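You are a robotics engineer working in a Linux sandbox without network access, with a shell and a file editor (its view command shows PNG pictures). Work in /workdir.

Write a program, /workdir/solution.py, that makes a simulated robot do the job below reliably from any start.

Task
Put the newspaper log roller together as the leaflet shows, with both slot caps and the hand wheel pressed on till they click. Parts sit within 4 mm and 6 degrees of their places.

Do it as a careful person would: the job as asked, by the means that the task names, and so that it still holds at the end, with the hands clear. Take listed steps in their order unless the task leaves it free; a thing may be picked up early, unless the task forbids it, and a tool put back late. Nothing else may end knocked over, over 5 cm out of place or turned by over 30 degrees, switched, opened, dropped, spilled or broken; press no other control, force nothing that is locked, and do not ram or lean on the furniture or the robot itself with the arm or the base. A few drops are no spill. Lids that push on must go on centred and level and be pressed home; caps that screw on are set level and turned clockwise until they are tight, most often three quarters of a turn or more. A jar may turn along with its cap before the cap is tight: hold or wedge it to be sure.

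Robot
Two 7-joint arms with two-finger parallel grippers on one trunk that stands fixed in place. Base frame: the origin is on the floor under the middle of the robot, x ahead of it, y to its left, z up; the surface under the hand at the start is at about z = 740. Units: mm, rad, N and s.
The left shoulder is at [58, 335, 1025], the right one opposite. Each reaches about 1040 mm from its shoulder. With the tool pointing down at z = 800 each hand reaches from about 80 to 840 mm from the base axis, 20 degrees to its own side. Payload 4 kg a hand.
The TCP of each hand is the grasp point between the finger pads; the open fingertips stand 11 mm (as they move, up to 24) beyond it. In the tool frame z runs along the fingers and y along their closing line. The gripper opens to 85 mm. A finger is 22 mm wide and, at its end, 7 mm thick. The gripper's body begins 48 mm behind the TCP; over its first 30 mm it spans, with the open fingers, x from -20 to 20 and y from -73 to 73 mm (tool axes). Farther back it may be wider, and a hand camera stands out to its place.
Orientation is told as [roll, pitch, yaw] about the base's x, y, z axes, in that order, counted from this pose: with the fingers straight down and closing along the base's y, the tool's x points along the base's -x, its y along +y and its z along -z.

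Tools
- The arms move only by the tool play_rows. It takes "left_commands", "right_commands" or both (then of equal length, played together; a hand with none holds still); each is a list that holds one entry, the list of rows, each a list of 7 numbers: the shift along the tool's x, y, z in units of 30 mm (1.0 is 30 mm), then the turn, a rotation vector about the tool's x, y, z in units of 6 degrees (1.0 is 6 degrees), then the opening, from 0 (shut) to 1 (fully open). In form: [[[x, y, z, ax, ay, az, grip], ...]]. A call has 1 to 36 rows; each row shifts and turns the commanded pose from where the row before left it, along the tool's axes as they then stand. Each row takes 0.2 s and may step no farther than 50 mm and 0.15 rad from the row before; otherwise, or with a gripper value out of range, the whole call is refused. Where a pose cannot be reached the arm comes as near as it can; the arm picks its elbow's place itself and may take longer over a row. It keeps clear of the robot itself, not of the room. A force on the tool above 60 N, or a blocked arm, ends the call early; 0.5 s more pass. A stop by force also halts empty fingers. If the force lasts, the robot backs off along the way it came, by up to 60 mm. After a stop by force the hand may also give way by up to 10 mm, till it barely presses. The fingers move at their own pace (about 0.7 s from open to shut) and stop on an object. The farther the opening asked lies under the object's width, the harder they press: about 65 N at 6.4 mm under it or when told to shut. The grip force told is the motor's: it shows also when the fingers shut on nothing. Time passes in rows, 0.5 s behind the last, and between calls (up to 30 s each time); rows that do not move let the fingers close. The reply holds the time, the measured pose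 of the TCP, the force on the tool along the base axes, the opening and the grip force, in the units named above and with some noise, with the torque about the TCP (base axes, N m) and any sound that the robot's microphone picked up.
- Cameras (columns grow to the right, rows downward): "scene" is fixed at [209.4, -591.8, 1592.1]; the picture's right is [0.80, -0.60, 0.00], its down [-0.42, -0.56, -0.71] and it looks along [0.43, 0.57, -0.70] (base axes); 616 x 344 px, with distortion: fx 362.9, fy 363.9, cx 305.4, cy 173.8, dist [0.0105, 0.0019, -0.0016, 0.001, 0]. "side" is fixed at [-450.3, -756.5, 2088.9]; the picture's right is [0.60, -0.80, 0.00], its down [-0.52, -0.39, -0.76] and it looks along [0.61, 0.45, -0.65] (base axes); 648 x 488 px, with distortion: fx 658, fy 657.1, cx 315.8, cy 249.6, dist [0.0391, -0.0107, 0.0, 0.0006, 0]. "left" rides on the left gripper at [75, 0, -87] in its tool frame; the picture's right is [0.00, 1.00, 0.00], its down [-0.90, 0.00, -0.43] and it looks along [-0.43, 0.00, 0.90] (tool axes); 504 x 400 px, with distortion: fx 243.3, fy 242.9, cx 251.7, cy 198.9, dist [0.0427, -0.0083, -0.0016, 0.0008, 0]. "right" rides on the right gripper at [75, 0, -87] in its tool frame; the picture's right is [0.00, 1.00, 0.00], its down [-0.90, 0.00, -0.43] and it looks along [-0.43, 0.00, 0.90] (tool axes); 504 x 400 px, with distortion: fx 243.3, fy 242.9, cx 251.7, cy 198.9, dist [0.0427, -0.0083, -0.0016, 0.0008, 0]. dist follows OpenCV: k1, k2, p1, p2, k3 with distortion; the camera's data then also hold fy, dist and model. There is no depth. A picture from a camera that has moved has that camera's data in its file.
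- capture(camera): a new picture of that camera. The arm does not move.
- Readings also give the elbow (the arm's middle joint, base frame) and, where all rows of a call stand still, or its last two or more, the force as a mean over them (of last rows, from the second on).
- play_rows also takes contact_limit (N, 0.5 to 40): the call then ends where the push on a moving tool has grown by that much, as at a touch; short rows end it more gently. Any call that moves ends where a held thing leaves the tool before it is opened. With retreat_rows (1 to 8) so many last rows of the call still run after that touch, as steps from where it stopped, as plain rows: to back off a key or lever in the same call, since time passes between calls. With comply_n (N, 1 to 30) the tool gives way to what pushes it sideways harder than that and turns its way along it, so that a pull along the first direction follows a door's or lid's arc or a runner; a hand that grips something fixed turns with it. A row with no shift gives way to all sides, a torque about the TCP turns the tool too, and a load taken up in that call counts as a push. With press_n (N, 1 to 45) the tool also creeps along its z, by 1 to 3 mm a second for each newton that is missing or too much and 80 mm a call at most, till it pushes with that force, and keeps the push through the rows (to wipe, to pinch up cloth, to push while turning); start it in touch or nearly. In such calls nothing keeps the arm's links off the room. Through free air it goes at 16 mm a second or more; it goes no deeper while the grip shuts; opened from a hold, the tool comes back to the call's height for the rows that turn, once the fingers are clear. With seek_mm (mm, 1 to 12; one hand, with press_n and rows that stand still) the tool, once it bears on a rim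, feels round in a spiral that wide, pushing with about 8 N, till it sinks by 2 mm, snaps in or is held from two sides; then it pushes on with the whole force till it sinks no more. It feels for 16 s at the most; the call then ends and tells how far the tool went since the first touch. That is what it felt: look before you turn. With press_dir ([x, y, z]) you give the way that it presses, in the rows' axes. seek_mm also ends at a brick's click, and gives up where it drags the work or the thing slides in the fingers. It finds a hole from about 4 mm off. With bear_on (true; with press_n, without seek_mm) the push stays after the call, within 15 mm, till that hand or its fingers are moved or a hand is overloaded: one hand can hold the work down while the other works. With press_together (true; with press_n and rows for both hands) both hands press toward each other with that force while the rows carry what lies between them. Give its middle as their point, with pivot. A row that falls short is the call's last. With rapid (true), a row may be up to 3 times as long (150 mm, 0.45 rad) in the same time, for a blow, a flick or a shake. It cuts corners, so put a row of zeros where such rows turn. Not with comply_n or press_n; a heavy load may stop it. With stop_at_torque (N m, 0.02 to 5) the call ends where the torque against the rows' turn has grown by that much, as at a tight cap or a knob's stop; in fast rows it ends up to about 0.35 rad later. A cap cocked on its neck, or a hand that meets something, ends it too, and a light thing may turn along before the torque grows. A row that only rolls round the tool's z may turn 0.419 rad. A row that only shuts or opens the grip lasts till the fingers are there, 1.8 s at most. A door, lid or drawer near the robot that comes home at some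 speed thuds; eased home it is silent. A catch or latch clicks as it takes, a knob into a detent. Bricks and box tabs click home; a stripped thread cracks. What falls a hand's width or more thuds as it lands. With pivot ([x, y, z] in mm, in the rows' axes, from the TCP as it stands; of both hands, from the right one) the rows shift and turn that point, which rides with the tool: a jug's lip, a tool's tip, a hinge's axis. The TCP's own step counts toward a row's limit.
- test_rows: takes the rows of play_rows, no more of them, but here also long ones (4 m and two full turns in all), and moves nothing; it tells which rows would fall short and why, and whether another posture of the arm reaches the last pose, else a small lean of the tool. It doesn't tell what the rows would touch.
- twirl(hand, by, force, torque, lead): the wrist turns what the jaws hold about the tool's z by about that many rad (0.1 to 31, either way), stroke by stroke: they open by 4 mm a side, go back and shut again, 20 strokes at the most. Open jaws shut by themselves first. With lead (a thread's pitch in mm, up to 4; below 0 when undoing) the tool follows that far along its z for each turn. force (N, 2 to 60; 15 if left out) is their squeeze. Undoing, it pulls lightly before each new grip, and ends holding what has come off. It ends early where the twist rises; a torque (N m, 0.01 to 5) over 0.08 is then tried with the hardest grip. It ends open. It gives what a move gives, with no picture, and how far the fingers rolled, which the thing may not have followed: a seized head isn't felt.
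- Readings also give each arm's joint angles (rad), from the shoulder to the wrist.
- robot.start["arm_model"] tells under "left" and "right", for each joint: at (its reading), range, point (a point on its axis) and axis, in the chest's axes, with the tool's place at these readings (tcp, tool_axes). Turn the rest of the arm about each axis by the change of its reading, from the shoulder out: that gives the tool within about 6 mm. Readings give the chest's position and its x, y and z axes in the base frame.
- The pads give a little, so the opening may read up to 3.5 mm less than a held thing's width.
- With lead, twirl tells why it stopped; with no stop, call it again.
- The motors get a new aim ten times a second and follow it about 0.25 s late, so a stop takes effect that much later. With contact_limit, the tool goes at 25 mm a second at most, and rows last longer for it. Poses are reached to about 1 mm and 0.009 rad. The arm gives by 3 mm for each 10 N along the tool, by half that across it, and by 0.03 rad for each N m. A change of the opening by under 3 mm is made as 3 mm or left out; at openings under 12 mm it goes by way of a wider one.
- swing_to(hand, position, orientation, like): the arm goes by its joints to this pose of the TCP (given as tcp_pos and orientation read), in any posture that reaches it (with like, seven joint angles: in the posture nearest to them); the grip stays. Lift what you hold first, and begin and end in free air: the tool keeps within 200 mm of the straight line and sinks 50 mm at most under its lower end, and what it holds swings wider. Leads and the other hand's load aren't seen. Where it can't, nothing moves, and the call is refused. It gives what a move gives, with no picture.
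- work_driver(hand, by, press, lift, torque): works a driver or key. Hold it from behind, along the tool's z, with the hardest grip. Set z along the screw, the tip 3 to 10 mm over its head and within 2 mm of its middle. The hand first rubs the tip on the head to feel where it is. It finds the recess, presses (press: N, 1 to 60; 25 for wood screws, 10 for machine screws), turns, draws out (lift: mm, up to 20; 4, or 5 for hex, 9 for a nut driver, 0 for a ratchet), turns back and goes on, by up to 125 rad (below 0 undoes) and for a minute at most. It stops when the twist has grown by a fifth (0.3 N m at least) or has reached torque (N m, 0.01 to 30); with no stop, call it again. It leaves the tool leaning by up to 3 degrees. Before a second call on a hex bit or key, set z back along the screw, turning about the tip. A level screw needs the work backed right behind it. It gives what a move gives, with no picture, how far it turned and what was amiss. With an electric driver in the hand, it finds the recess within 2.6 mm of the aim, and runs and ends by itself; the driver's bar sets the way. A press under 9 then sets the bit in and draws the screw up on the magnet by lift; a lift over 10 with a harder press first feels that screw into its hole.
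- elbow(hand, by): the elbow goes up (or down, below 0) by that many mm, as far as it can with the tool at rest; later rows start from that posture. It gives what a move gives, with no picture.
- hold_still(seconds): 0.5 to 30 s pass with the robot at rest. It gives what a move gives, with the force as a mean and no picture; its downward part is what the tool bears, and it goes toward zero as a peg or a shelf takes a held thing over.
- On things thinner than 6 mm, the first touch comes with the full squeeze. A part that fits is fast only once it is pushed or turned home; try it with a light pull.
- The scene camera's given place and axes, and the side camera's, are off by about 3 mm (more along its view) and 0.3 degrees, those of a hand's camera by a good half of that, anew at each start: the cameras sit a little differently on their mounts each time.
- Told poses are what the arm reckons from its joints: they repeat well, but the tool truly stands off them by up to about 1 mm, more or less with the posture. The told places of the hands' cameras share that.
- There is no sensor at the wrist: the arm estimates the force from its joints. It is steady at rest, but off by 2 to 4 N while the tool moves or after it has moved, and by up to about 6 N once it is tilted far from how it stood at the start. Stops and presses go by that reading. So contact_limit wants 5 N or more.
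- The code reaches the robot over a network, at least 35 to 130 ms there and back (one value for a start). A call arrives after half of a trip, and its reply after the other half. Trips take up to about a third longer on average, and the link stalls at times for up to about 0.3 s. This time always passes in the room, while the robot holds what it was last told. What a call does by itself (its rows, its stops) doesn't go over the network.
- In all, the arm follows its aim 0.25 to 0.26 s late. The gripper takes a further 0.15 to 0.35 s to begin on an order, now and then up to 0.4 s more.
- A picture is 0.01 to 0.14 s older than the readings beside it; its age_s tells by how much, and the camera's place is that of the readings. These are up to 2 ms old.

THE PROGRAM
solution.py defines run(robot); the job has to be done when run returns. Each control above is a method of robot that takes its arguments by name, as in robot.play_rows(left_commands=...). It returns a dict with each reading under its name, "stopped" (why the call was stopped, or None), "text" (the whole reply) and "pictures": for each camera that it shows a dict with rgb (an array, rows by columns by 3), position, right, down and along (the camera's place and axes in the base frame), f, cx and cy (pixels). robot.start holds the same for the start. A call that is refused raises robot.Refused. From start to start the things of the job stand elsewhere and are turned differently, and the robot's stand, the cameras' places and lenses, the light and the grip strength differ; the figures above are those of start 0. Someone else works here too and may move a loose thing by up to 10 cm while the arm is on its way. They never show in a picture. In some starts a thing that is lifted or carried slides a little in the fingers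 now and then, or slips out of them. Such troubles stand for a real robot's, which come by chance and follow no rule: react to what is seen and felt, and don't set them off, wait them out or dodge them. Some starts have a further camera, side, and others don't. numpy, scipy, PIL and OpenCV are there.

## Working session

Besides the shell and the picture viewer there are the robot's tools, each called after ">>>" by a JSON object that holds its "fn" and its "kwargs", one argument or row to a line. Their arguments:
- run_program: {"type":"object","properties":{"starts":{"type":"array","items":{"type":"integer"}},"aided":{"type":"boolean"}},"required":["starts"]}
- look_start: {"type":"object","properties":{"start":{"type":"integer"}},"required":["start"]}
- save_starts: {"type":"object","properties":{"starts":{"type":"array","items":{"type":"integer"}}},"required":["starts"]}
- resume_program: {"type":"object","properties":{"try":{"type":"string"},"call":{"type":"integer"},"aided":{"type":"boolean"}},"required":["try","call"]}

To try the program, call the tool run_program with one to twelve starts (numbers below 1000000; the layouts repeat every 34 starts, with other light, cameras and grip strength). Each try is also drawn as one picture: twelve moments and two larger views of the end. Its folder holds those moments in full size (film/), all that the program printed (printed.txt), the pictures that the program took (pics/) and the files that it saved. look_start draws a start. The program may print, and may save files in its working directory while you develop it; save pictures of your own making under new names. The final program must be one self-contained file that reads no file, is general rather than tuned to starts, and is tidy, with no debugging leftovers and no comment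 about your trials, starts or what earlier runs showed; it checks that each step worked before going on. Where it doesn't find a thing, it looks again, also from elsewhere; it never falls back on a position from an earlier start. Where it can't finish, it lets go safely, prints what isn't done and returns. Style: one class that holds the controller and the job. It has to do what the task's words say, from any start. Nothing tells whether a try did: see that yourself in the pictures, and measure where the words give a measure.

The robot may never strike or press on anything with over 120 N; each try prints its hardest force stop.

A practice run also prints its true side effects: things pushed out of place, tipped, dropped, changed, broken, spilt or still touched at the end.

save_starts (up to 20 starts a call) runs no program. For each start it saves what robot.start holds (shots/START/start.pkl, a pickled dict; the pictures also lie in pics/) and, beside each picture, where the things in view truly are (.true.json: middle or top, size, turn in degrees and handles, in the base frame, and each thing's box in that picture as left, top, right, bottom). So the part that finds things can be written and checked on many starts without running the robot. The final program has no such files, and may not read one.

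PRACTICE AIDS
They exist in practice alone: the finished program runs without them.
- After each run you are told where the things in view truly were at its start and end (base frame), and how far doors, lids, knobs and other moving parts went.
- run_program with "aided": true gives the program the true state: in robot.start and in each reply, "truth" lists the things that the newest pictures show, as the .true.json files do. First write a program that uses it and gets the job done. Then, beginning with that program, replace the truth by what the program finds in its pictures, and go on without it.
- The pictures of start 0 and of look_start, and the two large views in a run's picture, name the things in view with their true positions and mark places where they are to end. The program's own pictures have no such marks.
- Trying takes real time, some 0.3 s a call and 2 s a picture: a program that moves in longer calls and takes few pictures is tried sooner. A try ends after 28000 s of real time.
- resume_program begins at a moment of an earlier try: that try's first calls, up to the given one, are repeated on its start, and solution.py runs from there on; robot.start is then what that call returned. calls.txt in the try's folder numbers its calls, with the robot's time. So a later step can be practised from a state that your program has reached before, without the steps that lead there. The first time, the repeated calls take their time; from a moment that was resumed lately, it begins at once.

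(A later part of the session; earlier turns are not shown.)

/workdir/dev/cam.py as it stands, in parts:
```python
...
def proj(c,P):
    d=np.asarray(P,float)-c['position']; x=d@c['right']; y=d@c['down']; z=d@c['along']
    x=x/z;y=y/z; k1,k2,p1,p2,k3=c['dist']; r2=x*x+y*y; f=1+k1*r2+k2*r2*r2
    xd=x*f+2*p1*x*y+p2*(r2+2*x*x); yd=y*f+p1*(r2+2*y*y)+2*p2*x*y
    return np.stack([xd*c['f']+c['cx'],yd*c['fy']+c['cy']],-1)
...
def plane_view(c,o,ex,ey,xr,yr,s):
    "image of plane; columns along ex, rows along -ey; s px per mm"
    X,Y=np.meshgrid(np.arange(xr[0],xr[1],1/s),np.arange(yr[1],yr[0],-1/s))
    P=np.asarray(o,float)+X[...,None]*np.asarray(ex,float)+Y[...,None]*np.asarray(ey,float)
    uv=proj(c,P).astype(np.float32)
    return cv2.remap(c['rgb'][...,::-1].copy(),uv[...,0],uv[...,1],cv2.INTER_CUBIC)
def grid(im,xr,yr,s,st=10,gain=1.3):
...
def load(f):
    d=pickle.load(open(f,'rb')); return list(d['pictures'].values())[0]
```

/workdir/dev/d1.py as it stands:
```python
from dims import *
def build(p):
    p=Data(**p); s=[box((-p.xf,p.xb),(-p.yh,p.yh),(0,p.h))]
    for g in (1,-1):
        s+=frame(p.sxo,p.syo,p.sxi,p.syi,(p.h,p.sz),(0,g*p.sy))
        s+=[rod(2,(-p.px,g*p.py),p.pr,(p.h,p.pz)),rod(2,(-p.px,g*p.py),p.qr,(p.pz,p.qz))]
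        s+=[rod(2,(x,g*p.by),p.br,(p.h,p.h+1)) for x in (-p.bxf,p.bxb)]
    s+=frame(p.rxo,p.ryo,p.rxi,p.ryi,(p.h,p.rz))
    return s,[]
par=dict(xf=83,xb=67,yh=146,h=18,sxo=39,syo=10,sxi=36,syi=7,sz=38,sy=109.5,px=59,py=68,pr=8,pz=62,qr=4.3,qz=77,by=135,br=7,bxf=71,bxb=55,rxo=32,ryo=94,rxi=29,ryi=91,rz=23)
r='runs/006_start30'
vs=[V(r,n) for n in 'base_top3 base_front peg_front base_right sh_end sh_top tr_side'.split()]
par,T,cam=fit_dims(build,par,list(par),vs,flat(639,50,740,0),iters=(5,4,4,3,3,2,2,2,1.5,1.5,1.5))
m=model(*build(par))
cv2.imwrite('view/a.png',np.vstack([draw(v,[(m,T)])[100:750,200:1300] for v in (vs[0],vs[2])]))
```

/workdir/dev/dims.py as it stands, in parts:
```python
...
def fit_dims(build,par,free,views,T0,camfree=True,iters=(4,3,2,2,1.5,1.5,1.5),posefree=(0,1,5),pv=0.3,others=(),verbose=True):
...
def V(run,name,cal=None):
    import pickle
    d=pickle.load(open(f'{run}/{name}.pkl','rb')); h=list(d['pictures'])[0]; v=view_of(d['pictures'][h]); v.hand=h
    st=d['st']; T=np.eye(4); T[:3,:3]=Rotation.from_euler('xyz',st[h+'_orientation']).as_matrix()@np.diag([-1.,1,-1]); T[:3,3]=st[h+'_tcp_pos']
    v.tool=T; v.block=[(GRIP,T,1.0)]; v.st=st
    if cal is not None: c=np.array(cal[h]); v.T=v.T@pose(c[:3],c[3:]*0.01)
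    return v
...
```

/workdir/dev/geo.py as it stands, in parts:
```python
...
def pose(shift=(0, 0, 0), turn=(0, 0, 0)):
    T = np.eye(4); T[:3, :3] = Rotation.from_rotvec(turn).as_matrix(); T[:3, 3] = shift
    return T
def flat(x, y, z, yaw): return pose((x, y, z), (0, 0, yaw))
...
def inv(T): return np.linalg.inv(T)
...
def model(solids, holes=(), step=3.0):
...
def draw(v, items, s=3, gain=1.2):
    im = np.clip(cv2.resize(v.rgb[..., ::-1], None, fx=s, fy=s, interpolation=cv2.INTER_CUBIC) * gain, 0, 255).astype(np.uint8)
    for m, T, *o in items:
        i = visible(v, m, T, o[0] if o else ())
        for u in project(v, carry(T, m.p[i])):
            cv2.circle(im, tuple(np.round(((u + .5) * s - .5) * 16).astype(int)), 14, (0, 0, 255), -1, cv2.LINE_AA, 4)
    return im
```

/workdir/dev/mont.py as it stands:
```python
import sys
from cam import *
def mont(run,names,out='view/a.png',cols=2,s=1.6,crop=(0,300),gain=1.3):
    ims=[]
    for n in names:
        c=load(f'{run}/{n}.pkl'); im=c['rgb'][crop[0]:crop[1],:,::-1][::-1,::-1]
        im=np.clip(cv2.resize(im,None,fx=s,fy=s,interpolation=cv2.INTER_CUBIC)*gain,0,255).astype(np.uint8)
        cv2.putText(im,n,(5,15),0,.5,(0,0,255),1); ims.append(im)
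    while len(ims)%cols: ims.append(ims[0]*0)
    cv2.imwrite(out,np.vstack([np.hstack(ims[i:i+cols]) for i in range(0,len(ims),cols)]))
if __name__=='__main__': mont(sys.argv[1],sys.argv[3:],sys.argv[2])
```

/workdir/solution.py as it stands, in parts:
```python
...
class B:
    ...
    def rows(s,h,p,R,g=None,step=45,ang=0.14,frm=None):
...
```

View /workdir/view/a.png

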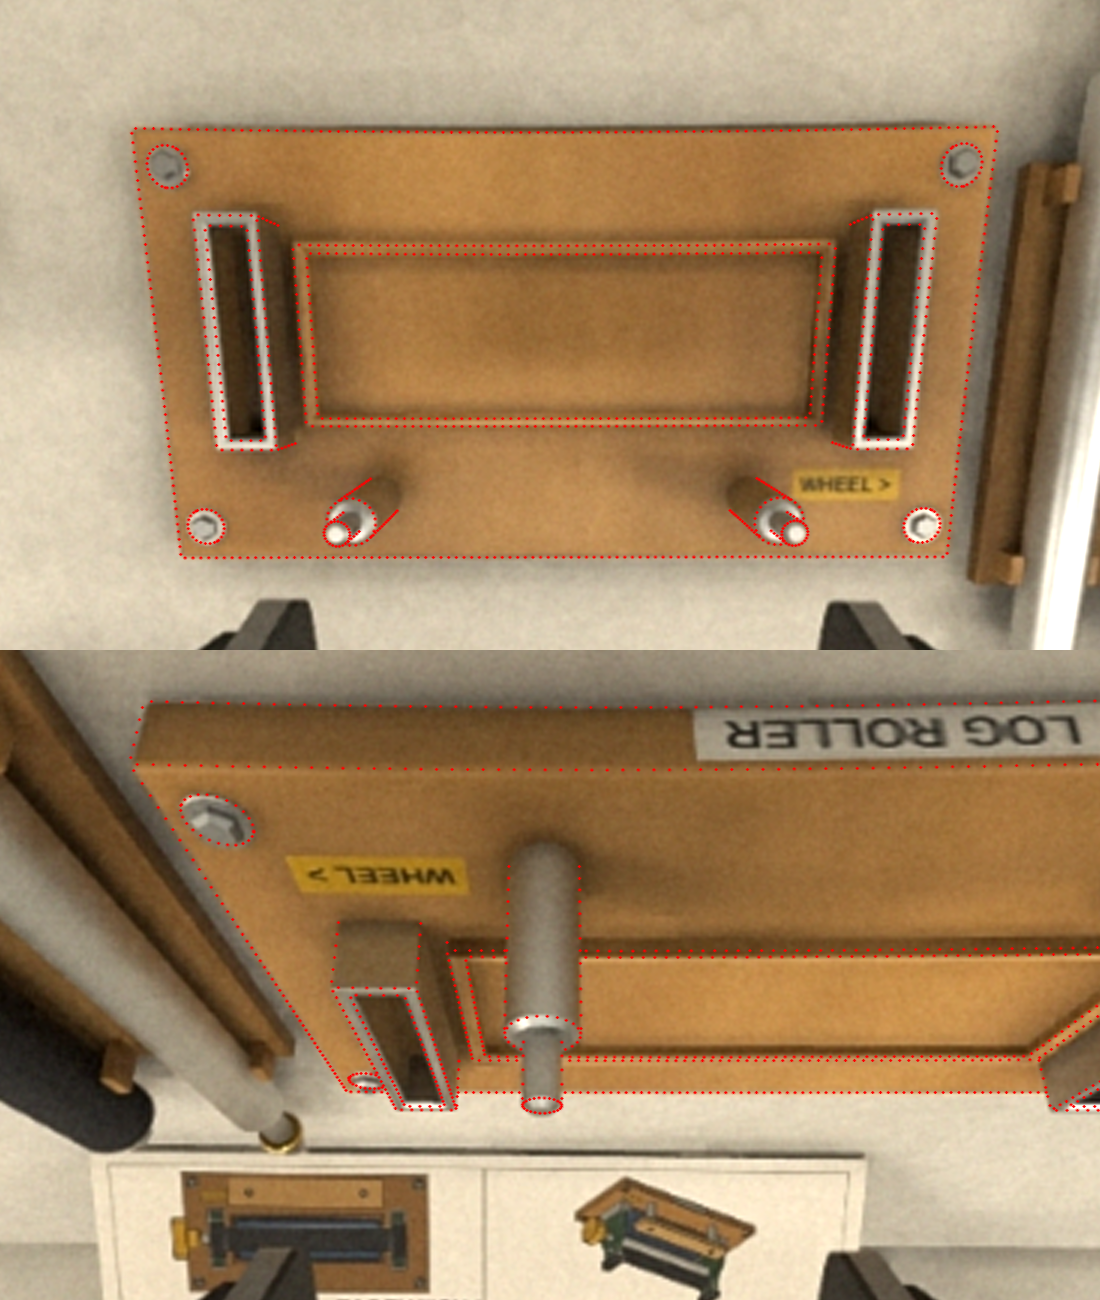

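```bash
cd /workdir; cat > dev/t5.py <<'E'
import pickle, json, glob, numpy as np
def truth(s):
    th={}
    for f in glob.glob(f'shots/{s}/pics/*.true.json'):
        for t in json.load(open(f))['things']: th[(t['name'],tuple(t['centre']))]=t
    return list(th.values())
if __name__=='__main__':
  for s in range(34):
    out=[]
    for t in truth(s):
        if 'rest' in t['name'] or 'holder' in t['name'] or 'leaf' in t['name']: continue
        sh=np.array([58,-335 if t['name'][:4] in('hand','pres','wind') else 335]); d=np.array(t['centre'][:2])-sh
        long=t['yaw']+(0 if t['name'][:4] in('wate','feed') else 90)
        rel=(long-np.degrees(np.arctan2(d[1],d[0]))+90)%180-90
        if np.hypot(*d)>700: out.append(f"{t['name'].split()[1]} {np.hypot(*d):.0f} ({rel:.0f})")
    d=pickle.load(open(f'shots/{s}/start.pkl','rb'))
    print(s,out, d['left_joint angles'][6], d['right_joint angles'][6])
E
python3 dev/t5.py
```

```text
0 ['cheek 760 (-14)', 'cheek 749 (-10)'] 2.766 2.496
1 ['board 753 (2)'] -2.367 2.51
2 ['cheek 729 (-29)', 'cheek 704 (-26)'] 2.55 2.464
3 ['cap 740 (7)', 'cap 740 (75)'] 2.744 2.484
4 ['cap 741 (-70)'] 2.615 2.519
5 ['trough 798 (-69)', 'cap 719 (6)'] 2.639 2.499
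6 [] 2.709 2.475
7 ['cheek 738 (-27)', 'cheek 715 (-24)'] -2.658 2.44
8 ['cap 713 (-70)'] -2.697 2.433
9 [] 2.723 2.51
10 [] 2.484 2.541
11 [] 2.635 2.492
12 ['trough 738 (-76)'] 2.648 2.499
13 ['board 752 (-83)'] 2.52 2.431
14 ['cheek 758 (-1)', 'cheek 759 (3)', 'cap 722 (66)'] 2.302 2.525
15 ['trough 796 (-89)'] -2.25 2.487
16 ['cap 775 (-59)'] 2.669 2.477
17 ['trough 720 (-73)', 'cap 764 (-35)'] 2.669 2.443
18 ['cap 721 (56)', 'cap 703 (28)'] 2.524 2.47
19 ['cap 702 (76)', 'wheel 748 (-80)'] -2.288 2.525
20 ['cheek 787 (-30)', 'cheek 763 (-26)'] 2.672 2.519
21 ['cheek 716 (7)', 'cheek 725 (11)', 'board 799 (-24)'] 2.646 2.499
22 ['cheek 751 (28)', 'cheek 776 (31)'] 2.529 2.491
23 ['board 725 (-16)'] 2.897 2.454
24 ['cap 797 (10)'] 2.293 2.477
25 ['cheek 734 (-30)', 'cheek 710 (-26)', 'board 793 (-44)'] 2.471 2.407
26 ['trough 726 (-71)'] 2.609 2.501
27 ['cap 870 (29)'] 2.279 2.347
28 ['cap 880 (73)'] 2.47 2.412
29 ['cap 744 (49)'] 2.651 2.489
30 [] -2.613 2.466
31 ['cap 757 (-42)'] -2.416 2.4
32 [] 2.377 2.456
33 ['trough 760 (-60)'] 2.578 2.541
```

```bash
cd /workdir
cat > dev/lib1.py <<'E'
import pickle
DOWN=np.diag([-1.,1,-1])
SH={'left':np.array([58,335,1025.]),'right':np.array([58,-335,1025.])}
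def hand_pose(p,yaw,lean=(0,0)):
    T=pose(p); T[:3,:3]=Rotation.from_rotvec([*lean,0]).as_matrix()@Rotation.from_rotvec([0,0,yaw]).as_matrix()@DOWN; return T
def split(h,T,near=0.):
    z=T[:3,2]; ax=np.cross([0,0,-1.],z); s=np.linalg.norm(ax); lean=ax/(s+1e-12)*np.arctan2(s,-z[2])
    M=Rotation.from_rotvec(-lean).as_matrix()@T[:3,:3]@DOWN; yaw=np.arctan2(M[1,0],M[0,0])
    d=T[:3,3]-309.5*z-SH[h]; mid=np.arctan2(d[1],d[0])+np.pi+near
    return np.r_[T[:3,3],mid+(yaw-mid+np.pi)%(2*np.pi)-np.pi,lean[:2]]
class B:
    def __init__(s,robot): s.r=robot; s.st=robot.start; s.grip={'left':1.,'right':1.}
    def T(s,h):
        T=pose(s.st[h+'_tcp_pos']); T[:3,:3]=Rotation.from_euler('xyz',s.st[h+'_orientation']).as_matrix()@DOWN; return T
    def move(s,h,goals,step=45,ang=.14,quiet=False,**kw):
        if not isinstance(goals,list): goals=[goals]
        A=s.T(h); a=split(h,A,s.st[h+'_joint angles'][6]*(1 if h=='right' else -1)); rows=[]
        for G in goals:
            b=split(h,G); n=max(1,int(np.ceil(max(np.linalg.norm((b-a)[:3])/step,(abs(b[3]-a[3])+np.linalg.norm((b-a)[4:]))/ang))))
            for k in range(1,n+1):
                c=a+(b-a)*k/n; N=hand_pose(c[:3],c[3],c[4:]); D=inv(A)@N; A=N
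                rows.append([*map(float,D[:3,3]/30),*map(float,Rotation.from_matrix(D[:3,:3]).as_rotvec()/np.radians(6)),s.grip[h]])
            a=b
        rows.append([0.]*6+[s.grip[h]])
        for i in range(0,len(rows),36):
            s.st=s.r.play_rows(**{h+'_commands':[rows[i:i+36]]},**kw)
            if s.st['stopped']: print('STOP',s.st['stopped']); break
        E=inv(G)@s.T(h)
        if not quiet: print('move',h,G[:3,3].round(0),'err',E[:3,3].round(1),np.degrees(Rotation.from_matrix(E[:3,:3]).as_rotvec()).round(1),'F',s.st[h+'_wrist_force'],'q',np.round(s.st[h+'_joint angles'],2))
    def jaws(s,h,w):
        s.grip[h]=w/85; s.st=s.r.play_rows(**{h+'_commands':[[[0.]*6+[s.grip[h]]]*2]}); print('jaws',w,s.st[h+'_grip_width'],s.st[h+'_grip_force'])
    def cap(s,c,name):
        r=s.r.capture(camera=c); r['st']={k:v for k,v in s.st.items() if k!='pictures'}
        pickle.dump(r,open(f'{name}.pkl','wb')); return r
    def aim(s,tgt,dist,yaw,tilt):
        T=flat(0,0,0,np.radians(yaw))@hand_pose((0,0,0),0,(0,-np.radians(tilt)))
        d=T[:3,:3]@[-np.sin(np.radians(14)),0,np.cos(np.radians(14))]
        T[:3,3]=np.array(tgt)-d*dist-T[:3,:3]@[75,0,-87]; return T
    def over(s,h,G,z):
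        A=s.T(h); A[2,3]=max(z,A[2,3]); U=G.copy(); U[2,3]=max(z,G[2,3]); s.move(h,[A,U,G])
    def look(s,h,name,tgt,dist,yaw,tilt,z=950):
        s.over(h,s.aim(tgt,dist,yaw,tilt),z); s.cap(h,name)
E
cat > dev/e3.py <<'E'
def run(robot):
    b=B(robot); rad=np.radians
    b.move('left',hand_pose([400,560,1050],rad(200)))
    h='right'
    b.look(h,'b1',[640,50,770],250,120,-14,920)
    b.look(h,'b2',[640,50,770],250,210,-14,920)
    b.look(h,'b3',[640,50,770],250,300,-14,920)
    b.look(h,'b4',[640,50,770],250,330,10,920)
    b.look(h,'b5',[640,-60,776],150,180,-14,900)
    b.look(h,'b6',[620,-20,776],170,90,0,900)
    b.look(h,'sh_far',[730,-160,770],165,90,-14,880)
    b.look(h,'sh_far2',[750,-150,760],150,270,0,880)
    b.look(h,'sh_near',[520,-165,760],150,270,0,880)
    b.look(h,'wh_top',[679,-303,775],165,159,-14,900)
    b.look(h,'wh_top2',[679,-303,775],165,249,-14,900)
    b.look(h,'wh_hub',[679,-303,775],170,249,25,900)
    b.look(h,'wh_back',[679,-303,775],170,69,20,900)
    # gripper pictures: right hand looks at the left one
    b.over(h,b.aim([450,150,930],250,90,45),1000)
    b.over('left',hand_pose([450,150,880],rad(90)),1000)
    for w in (85,55,36,19,0):
        b.jaws('left',w); b.cap('right',f'g_front{w}'); b.cap('left',f'g_own{w}')
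    b.move('left',hand_pose([450,150,880],rad(180)))
    b.cap('right','g_side0')
    b.jaws('left',85); b.cap('right','g_side85')
    h='left'
    b.look(h,'ch_side',[686,456,815],190,273,35,1000)
    b.look(h,'ch_side2',[689,404,815],190,93,25,1000)
    b.look(h,'ch_side3',[689,404,850],140,93,25,1000)
    b.look(h,'ch_top',[687,430,868],150,183,-14,1000)
    # pick the cap, show it
    b.jaws(h,45)
    b.over(h,hand_pose([414,545,766],rad(46+90)),1000)
    b.cap(h,'cap_pre'); b.jaws(h,0); b.cap(h,'cap_held')
    b.over(h,hand_pose([450,130,930],rad(90),(-rad(50),0)),950)
    b.move('right',b.aim([450,110,915],170,90,55))
    b.cap('right','cap_under'); b.cap('left','cap_held2')
    b.move(h,hand_pose([450,130,930],rad(180),(-rad(75),0)))
    b.cap('right','cap_under2')
E
cat dev/geo.py dev/lib1.py dev/e3.py > solution.py
```

```text
(no output)
```

>>> {"fn": "run_program", "kwargs": {
  "starts": [30]
}}

```text
start 30: the program ran to its end; ended at 123 s after 67 calls; force stops 0; side effects: lr cap0 is still touched; picture: runs/007_start30/film.png
truly, at the start (base frame, mm): side cheek middle [686.0, 456.0, 808.0], turned -87.0 degrees; side cheek middle [689.0, 404.0, 808.0], turned -87.0 degrees; water trough middle [453.0, 204.0, 754.0], turned -103.0 degrees; feed board middle [519.0, 448.0, 746.0], turned 166.0 degrees; winding spindle middle [633.0, -139.0, 759.0], turned -90.0 degrees; pressure roller middle [620.0, -195.0, 764.0], turned -90.0 degrees; slot cap middle [414.0, 545.0, 748.0], turned 46.0 degrees; slot cap middle [686.0, 297.0, 748.0], turned -18.0 degrees; hand wheel middle [679.0, -303.0, 772.0], turned -21.0 degrees; shaft rest middle [620.0, -167.0, 752.0], turned -90.0 degrees; cheek holder middle [687.0, 430.0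, 753.0], turned -87.0 degrees; wheel rest middle [677.0, -309.0, 749.0], turned -111.0 degrees; leaflet middle [918.0, -58.0, 873.0], turned -91.0 degrees
truly, at the end (base frame, mm): side cheek middle [686.0, 456.0, 808.0], turned -87.0 degrees; side cheek middle [689.0, 404.0, 808.0], turned -87.0 degrees; water trough middle [453.0, 204.0, 754.0], turned -103.0 degrees; feed board middle [519.0, 448.0, 746.0], turned 166.0 degrees; winding spindle middle [633.0, -139.0, 759.0], turned -90.0 degrees; pressure roller middle [620.0, -195.0, 764.0], turned -90.0 degrees; slot cap middle [451.0, 113.0, 925.0], turned 91.0 degrees; slot cap middle [686.0, 297.0, 748.0], turned -18.0 degrees; hand wheel middle [679.0, -303.0, 772.0], turned -21.0 degrees; shaft rest middle [620.0, -167.0, 752.0], turned -90.0 degrees; cheek holder middle [687.0, 430.0, 753.0], turned -87.0 degrees
ove right [ 730. -108.  832.] err [ -7.5  18.8 -50.2] [ 0.  -2.5 -0.2] F [0.8, 1.5, 0.2] q [ 0.45  1.33  0.74  0.04 -0.54  1.86 -1.94]
move right [ 750. -189.  819.] err [-0.1 -0.1 -0.7] [-0.2 -0.3  0.2] F [-0.2, 0.3, 0.0] q [ 0.28  1.21  0.35  0.53 -0.33  1.43  1.46]
move right [ 520. -204.  819.] err [-0.8 -0.2 -0.7] [0.  0.  0.2] F [0.1, -1.2, 1.8] q [ 0.48  0.68  0.33  1.72 -0.3   0.79  1.56]
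move right [ 631. -284.  837.] err [-0.2 -1.3  1.5] [ 0.2 -0.  -0.2] F [1.2, -1.7, 1.4] q [ 0.62  0.82  0.82  1.62 -0.7   0.76  0.07]
move right [ 660. -351.  837.] err [-0.   0.8  0. ] [ 0.1 -0.1 -0. ] F [0.2, -0.8, 1.2] q [ 0.    0.86  0.31  1.29 -0.55  1.05  1.69]
move right [ 680. -301.  860.] err [-0.3 -0.2  0.3] [ 0.   0.2 -0.2] F [1.0, 0.4, 2.1] q [ 0.39  1.14  0.59  0.71 -0.13  1.57  1.16]
move right [ 681. -298.  860.] err [-0.4  0.6 -0.5] [ 0.1  0.2 -0.1] F [0.2, -0.4, 0.9] q [ 0.29  0.96  0.86  1.27 -1.07  1.31 -1.24]
move right [ 450.   50. 1050.] err [-0.3 -0.6 -1.3] [-0.  -0.1  0.1] F [1.5, -2.2, 0.3] q [ 0.93  0.42  0.77  1.73 -1.17  1.22 -1.28]
move left [450. 150. 880.] err [-0.2 -0.4  0.8] [ 0.1 -0.1  0.1] F [-0.4, 1.5, 0.0] q [ 0.43  0.48 -0.    1.82  0.01  0.84  1.14]
jaws 85 85.2 0.1
jaws 55 55.3 0.0
jaws 36 36.4 0.0
jaws 19 19.2 0.1
jaws 0 0.0 30.5
move left [450. 150. 880.] err [0.9 0.  1.2] [-0.2  0.  -0.2] F [-1.9, -0.2, 0.5] q [ 0.71  0.5   0.4   1.83 -0.25  0.86 -0.19]
jaws 85 85.2 0.1
move left [684. 488. 911.] err [-0.4  0.6  0.3] [ 0.4  0.2 -0.1] F [-0.7, 1.4, 0.6] q [-0.6   1.22 -0.55  0.45 -0.07  1.72 -1.29]
move left [690. 389. 916.] err [ 0.6  0.6 -0.3] [0.4 0.1 0. ] F [-0.4, 3.1, -3.3] q [-0.06  0.96 -0.45  0.91  0.78  1.5   1.16]
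move left [688. 421. 912.] err [-0.1 -0.9  0.3] [-0.2 -0.2 -0.1] F [-3.6, 1.1, -3.7] q [-0.11  0.97 -0.46  0.92  0.8   1.48  1.19]
move left [635. 427. 915.] err [-0.6 -0.  -0.7] [-0.2 -0.   0.1] F [0.6, 0.2, 0.7] q [-0.41  0.63 -0.37  1.49  0.26  0.83 -0.07]
jaws 45 45.2 0.0
move left [414. 545. 766.] err [-0.1 -0.1  0. ] [ 0.1 -0.  -0.2] F [1.4, 0.5, -1.0] q [-0.82  0.73 -0.39  1.96  0.5   0.55  0.85]
jaws 0 18.4 41.4
move left [450. 130. 930.] err [ 1.   0.8 -1.1] [-0.   0.2  0.2] F [-1.3, 0.2, 1.2] q [-0.81  0.88 -1.14  1.98 -0.16  0.59  1.61]
move right [450.  66. 987.] err [-0.3  0.3  0.3] [ 0.2 -0.   0.2] F [1.0, 0.0, 1.2] q [ 0.72  0.53  0.52  1.91 -1.47  1.16 -0.9 ]
move left [450. 130. 930.] err [ 0.3 -0.9  0.2] [-0.2 -0.1 -0.2] F [-2.0, 2.1, 0.7] q [-0.84  1.11 -0.92  1.99 -0.75  0.76  0.84]
```

```bash
cd /workdir; cat > dev/t6.py <<'E'
from mont import *
mont('runs/007_start30','g_front85 g_front36 g_side85 g_own36 cap_held cap_under'.split(),'view/a.png',3,1.05,(0,400),1.6)
mont('runs/007_start30','ch_side2 ch_side3 wh_hub sh_far2'.split(),'view/b.png',2,1.5,(0,280),1.3)
E
python3 dev/t6.py
```

```text
(no output)
```

View /workdir/view/a.png

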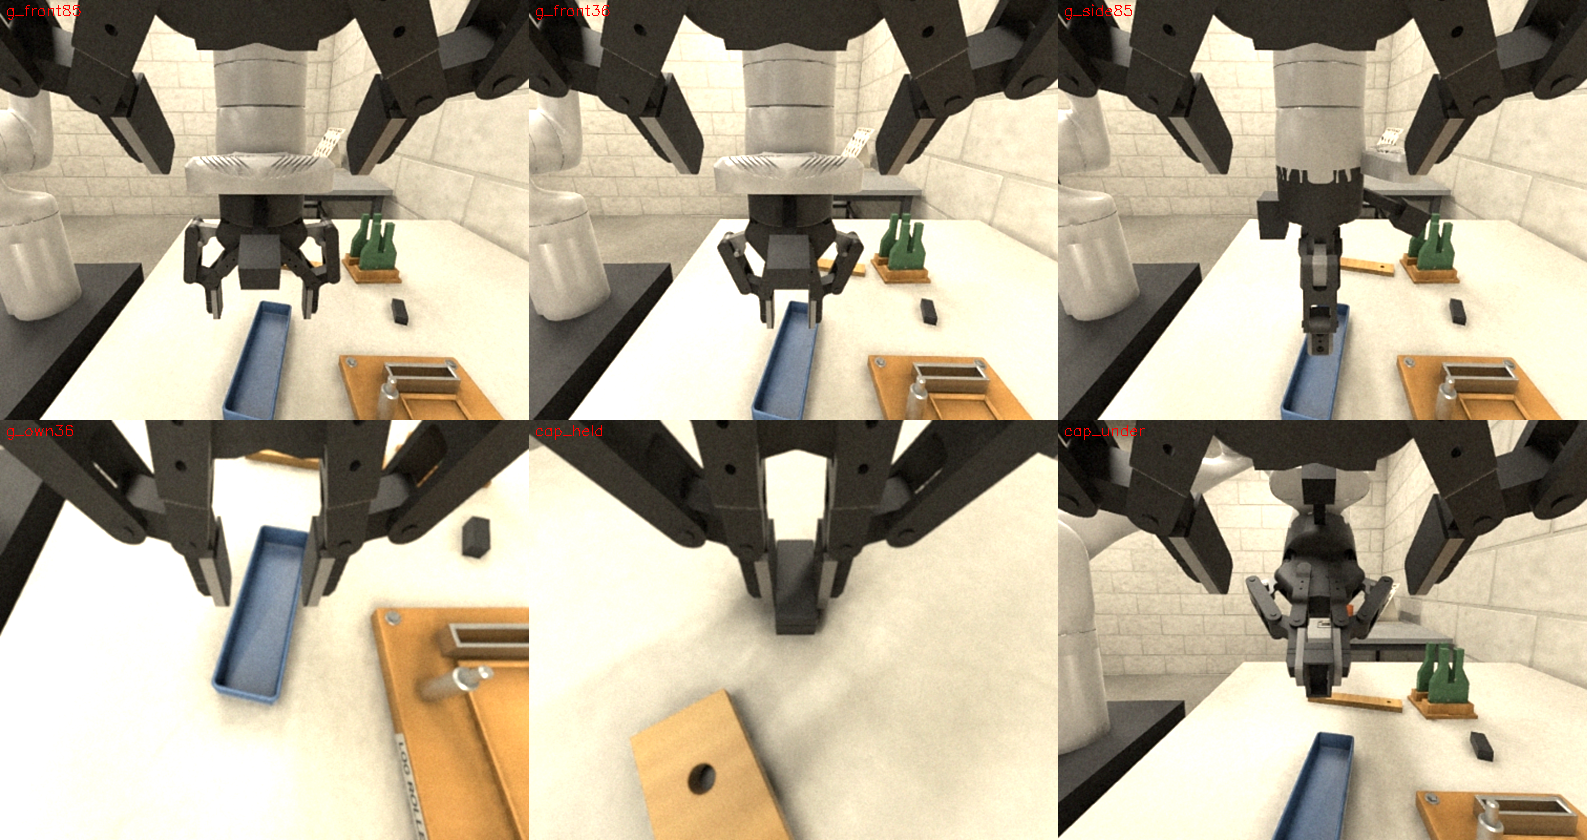

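View /workdir/view/b.png

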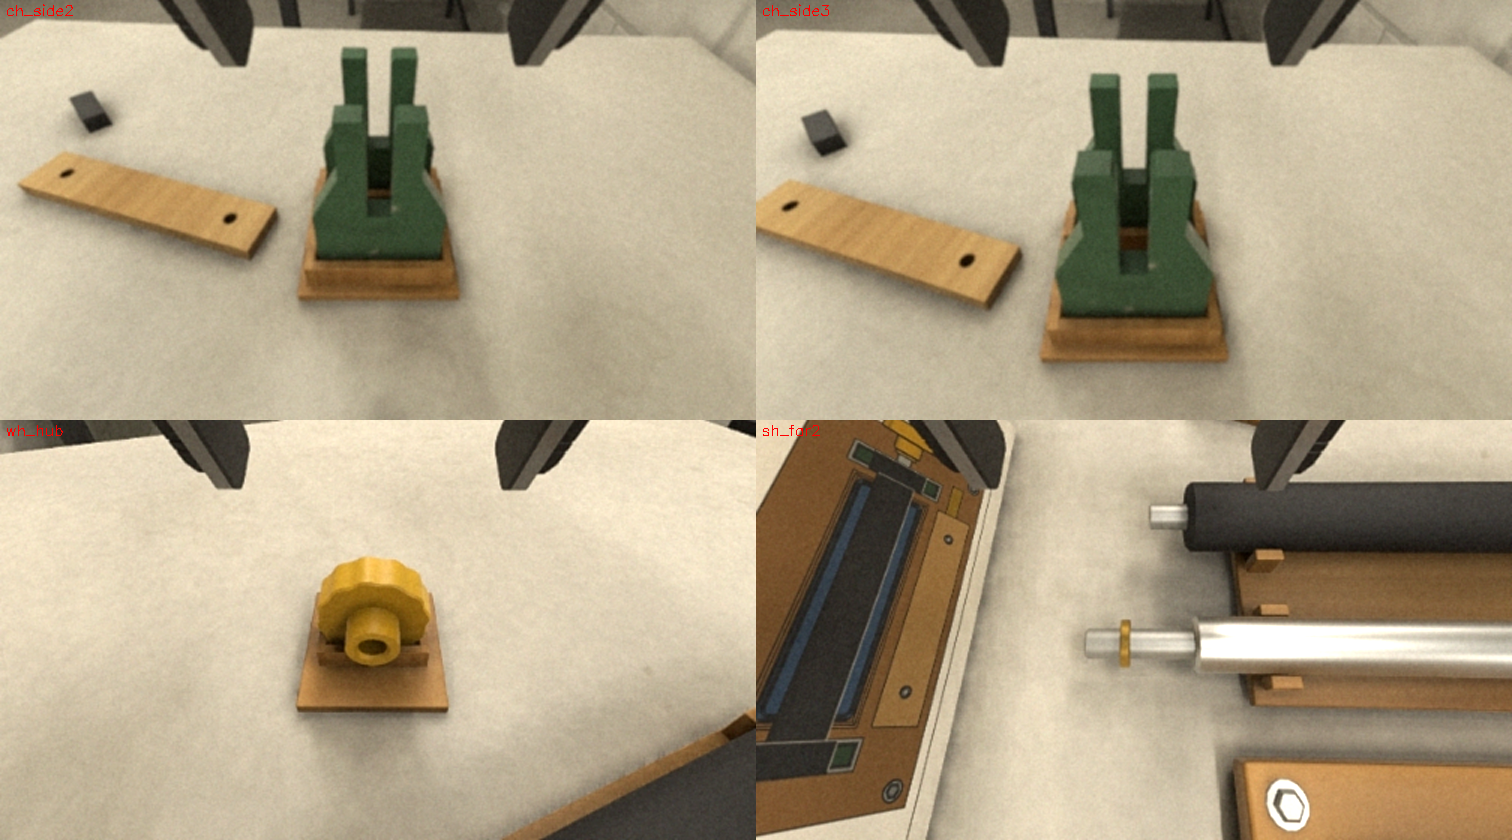

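```bash
cd /workdir; cat > dev/t7.py <<'E'
from cam import *
r='runs/007_start30/'
def G(n,o,ex,ey,xr,yr,s,g=1.8,st=10): return grid(plane_view(load(r+n+'.pkl'),o,ex,ey,xr,yr,s),xr,yr,s,st,g)
a=[G(n,[450,150,880],[1,0,0],[0,0,1],(-100,100),(-30,190),2.4) for n in ('g_front36','g_front0','g_side85')]
y=np.radians(3); ex=[np.cos(y),np.sin(y),0]
b=[G('ch_side2',[689.3,398,748],ex,[0,0,1],(-50,50),(0,130),4.8,1.5),G('ch_side3',[689.3,398,748],ex,[0,0,1],(-50,50),(0,130),4.8,1.5)]
y=np.radians(-21); 
b.append(G('wh_top',[679,-303,772],[np.cos(y),np.sin(y),0],[-np.sin(y),np.cos(y),0],(-50,50),(-65,65),4.8,1.2))
cv2.imwrite('view/a.png',np.vstack([np.hstack([i[:,:480] for i in a]),np.hstack([i[:624,:480] for i in b])]))
c=load(r+'cap_under2.pkl'); print(proj(c,[451,113,925]))
u,v=proj(c,[451,113,925]).astype(int)
cv2.imwrite('view/b.png',np.clip(cv2.resize(c['rgb'][v-45:v+45,u-60:u+60,::-1],None,fx=6,fy=6,interpolation=cv2.INTER_CUBIC)*3.,0,255))
E
python3 dev/t7.py
```

```text
[249.22117837 163.57623047][ WARN:0@0.451] global loadsave.cpp:1063 imwrite_ Unsupported depth image for selected encoder is fallbacked to CV_8U.
```

View /workdir/view/a.png

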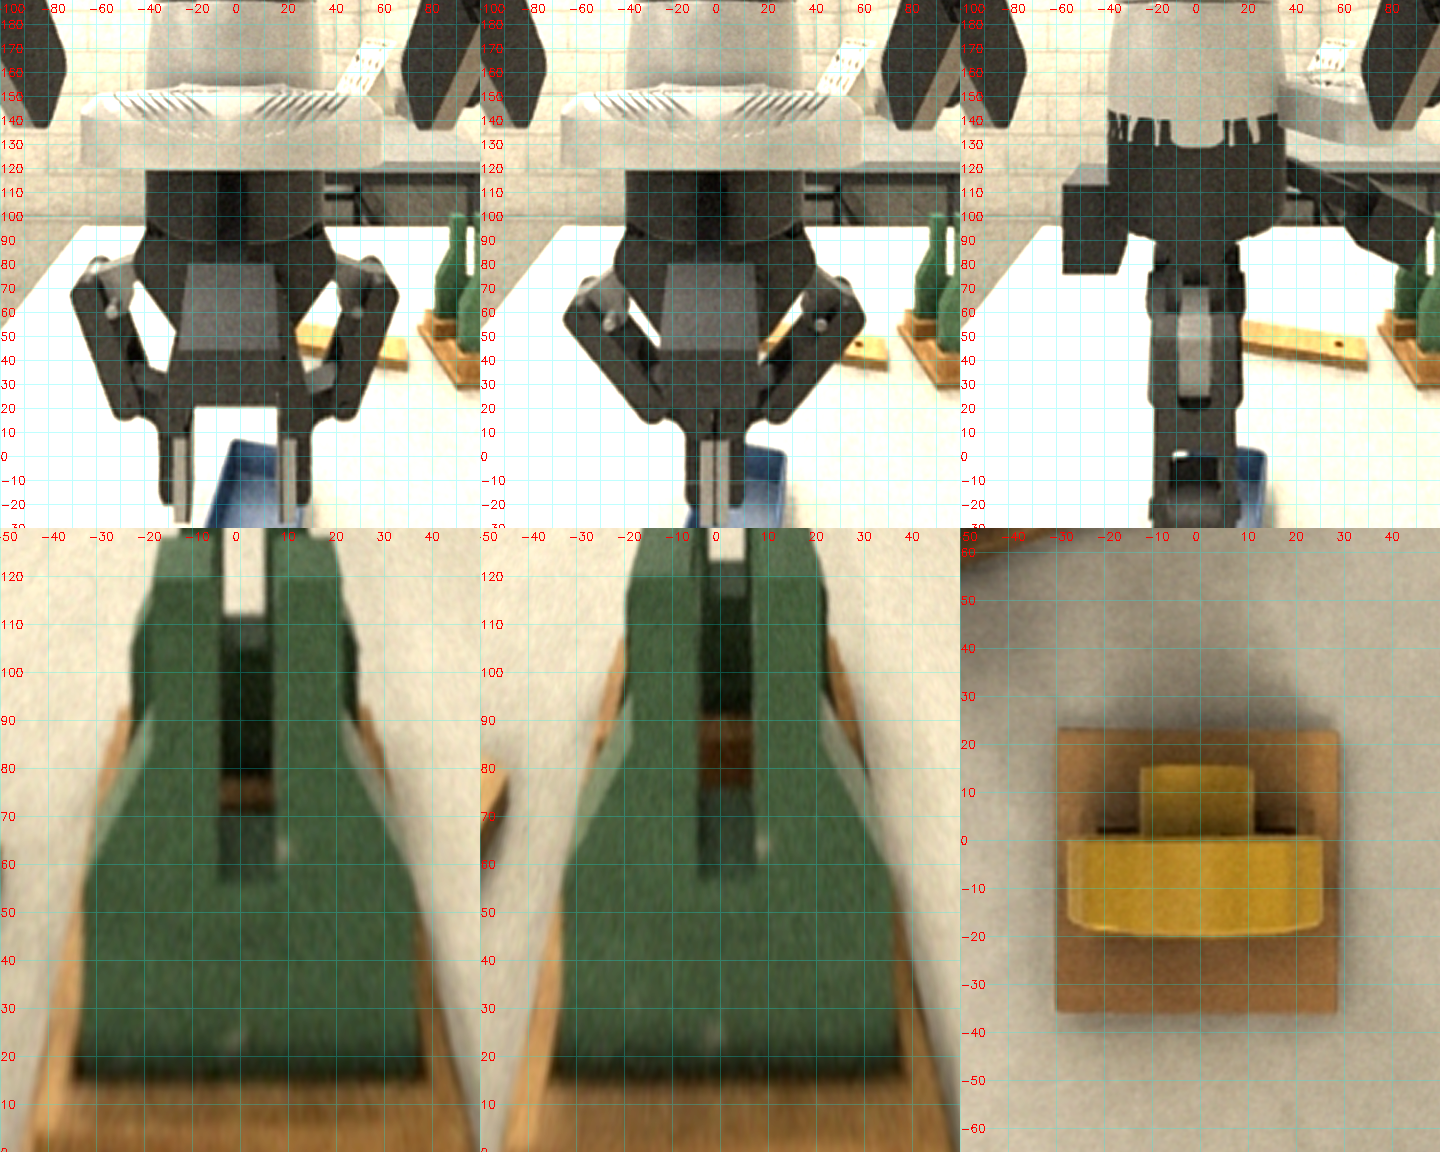

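View /workdir/view/b.png

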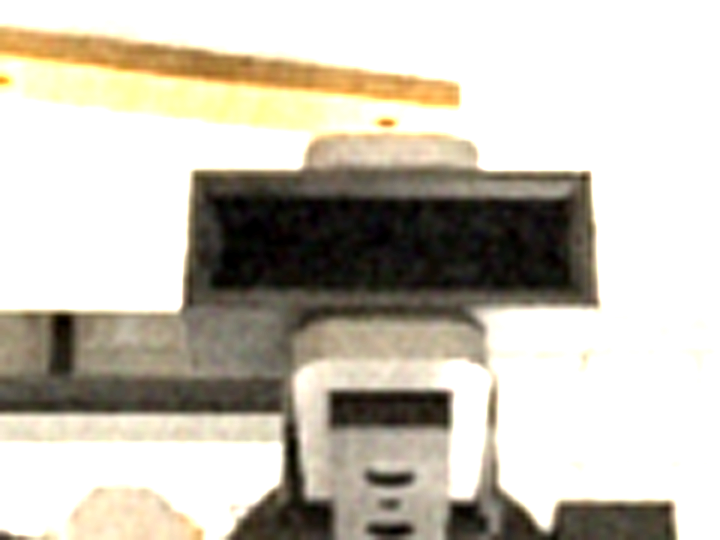

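```bash
cd /workdir
cat > dev/d2.py <<'E'
from dims import *
exec(open('dev/d1.py').read().split('par=dict')[0])
par={'xf': 83.91, 'xb': 69.77, 'yh': 149.01, 'h': 15.93, 'sxo': 38.73, 'syo': 10.33, 'sxi': 35.43, 'syi': 6.79, 'sz': 36.41, 'sy': 111.51, 'px': 59.19, 'py': 69.77, 'pr': 7.93, 'pz': 60.18, 'qr': 3.95, 'qz': 76.06, 'by': 137.79, 'br': 6.9, 'bxf': 71.07, 'bxb': 57.56, 'rxo': 31.85, 'ryo': 95.48, 'rxi': 29.03, 'ryi': 90.99, 'rz': 20.8}
r='runs/006_start30'; q='runs/007_start30'
cal={'right':[-1.6,-.2,-1.8,.1,.16,-.3],'left':[0]*6}
vs=[V(r,n,cal) for n in 'base_top3 base_front peg_front base_right'.split()]+[V(q,n,cal) for n in 'b1 b2 b3 b4 b5 b6'.split()]
par,T,cam=fit_dims(build,par,list(par),vs,flat(639,50.8,740,0),iters=(4,4,3,3,3,2,2,2,1.5,1.5,1.5,1.5),pv=.4)
print(cam['right']+cal['right'])
m=model(*build(par))
cv2.imwrite('view/a.png',np.vstack([draw(v,[(m,T)])[50:650,200:1300] for v in (vs[-1],vs[-2])]))
E
python3 dev/d2.py
```

```text
{'xf': 84.69, 'xb': 69.37, 'yh': 149.55, 'h': 16.14, 'sxo': 39.3, 'syo': 10.34, 'sxi': 35.77, 'syi': 6.05, 'sz': 36.12, 'sy': 112.14, 'px': 59.79, 'py': 70.1, 'pr': 7.89, 'pz': 60.31, 'qr': 3.86, 'qz': 76.12, 'by': 138.33, 'br': 6.95, 'bxf': 72.06, 'bxb': 57.3, 'rxo': 32.46, 'ryo': 95.84, 'rxi': 29.63, 'ryi': 91.23, 'rz': 20.92}
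pose [639.36  51.06 740.  ] [0.  0.  0.1] cam {'right': array([-0.49,  0.51, -1.06, -0.06,  0.05, -0.1 ])} rms [0.18 0.22 0.22 0.23 0.2  0.18 0.2  0.22 0.19 0.22]
own [[-0.1, -0.1, 0.2], [-0.4, 0.5, 0.2], [-0.7, 0.1, -0.6], [0.2, 0.2, -0.6], [0.4, 0.2, 0.1], [0.1, -0.3, 0.1], [0.4, -0.7, -0.0], [0.2, -0.1, -0.1], [-0.2, 0.1, -0.2], [0.3, 0.0, -0.1]]
[-2.09404622  0.30760933 -2.86163324  0.04177813  0.21492541 -0.39931952]
```

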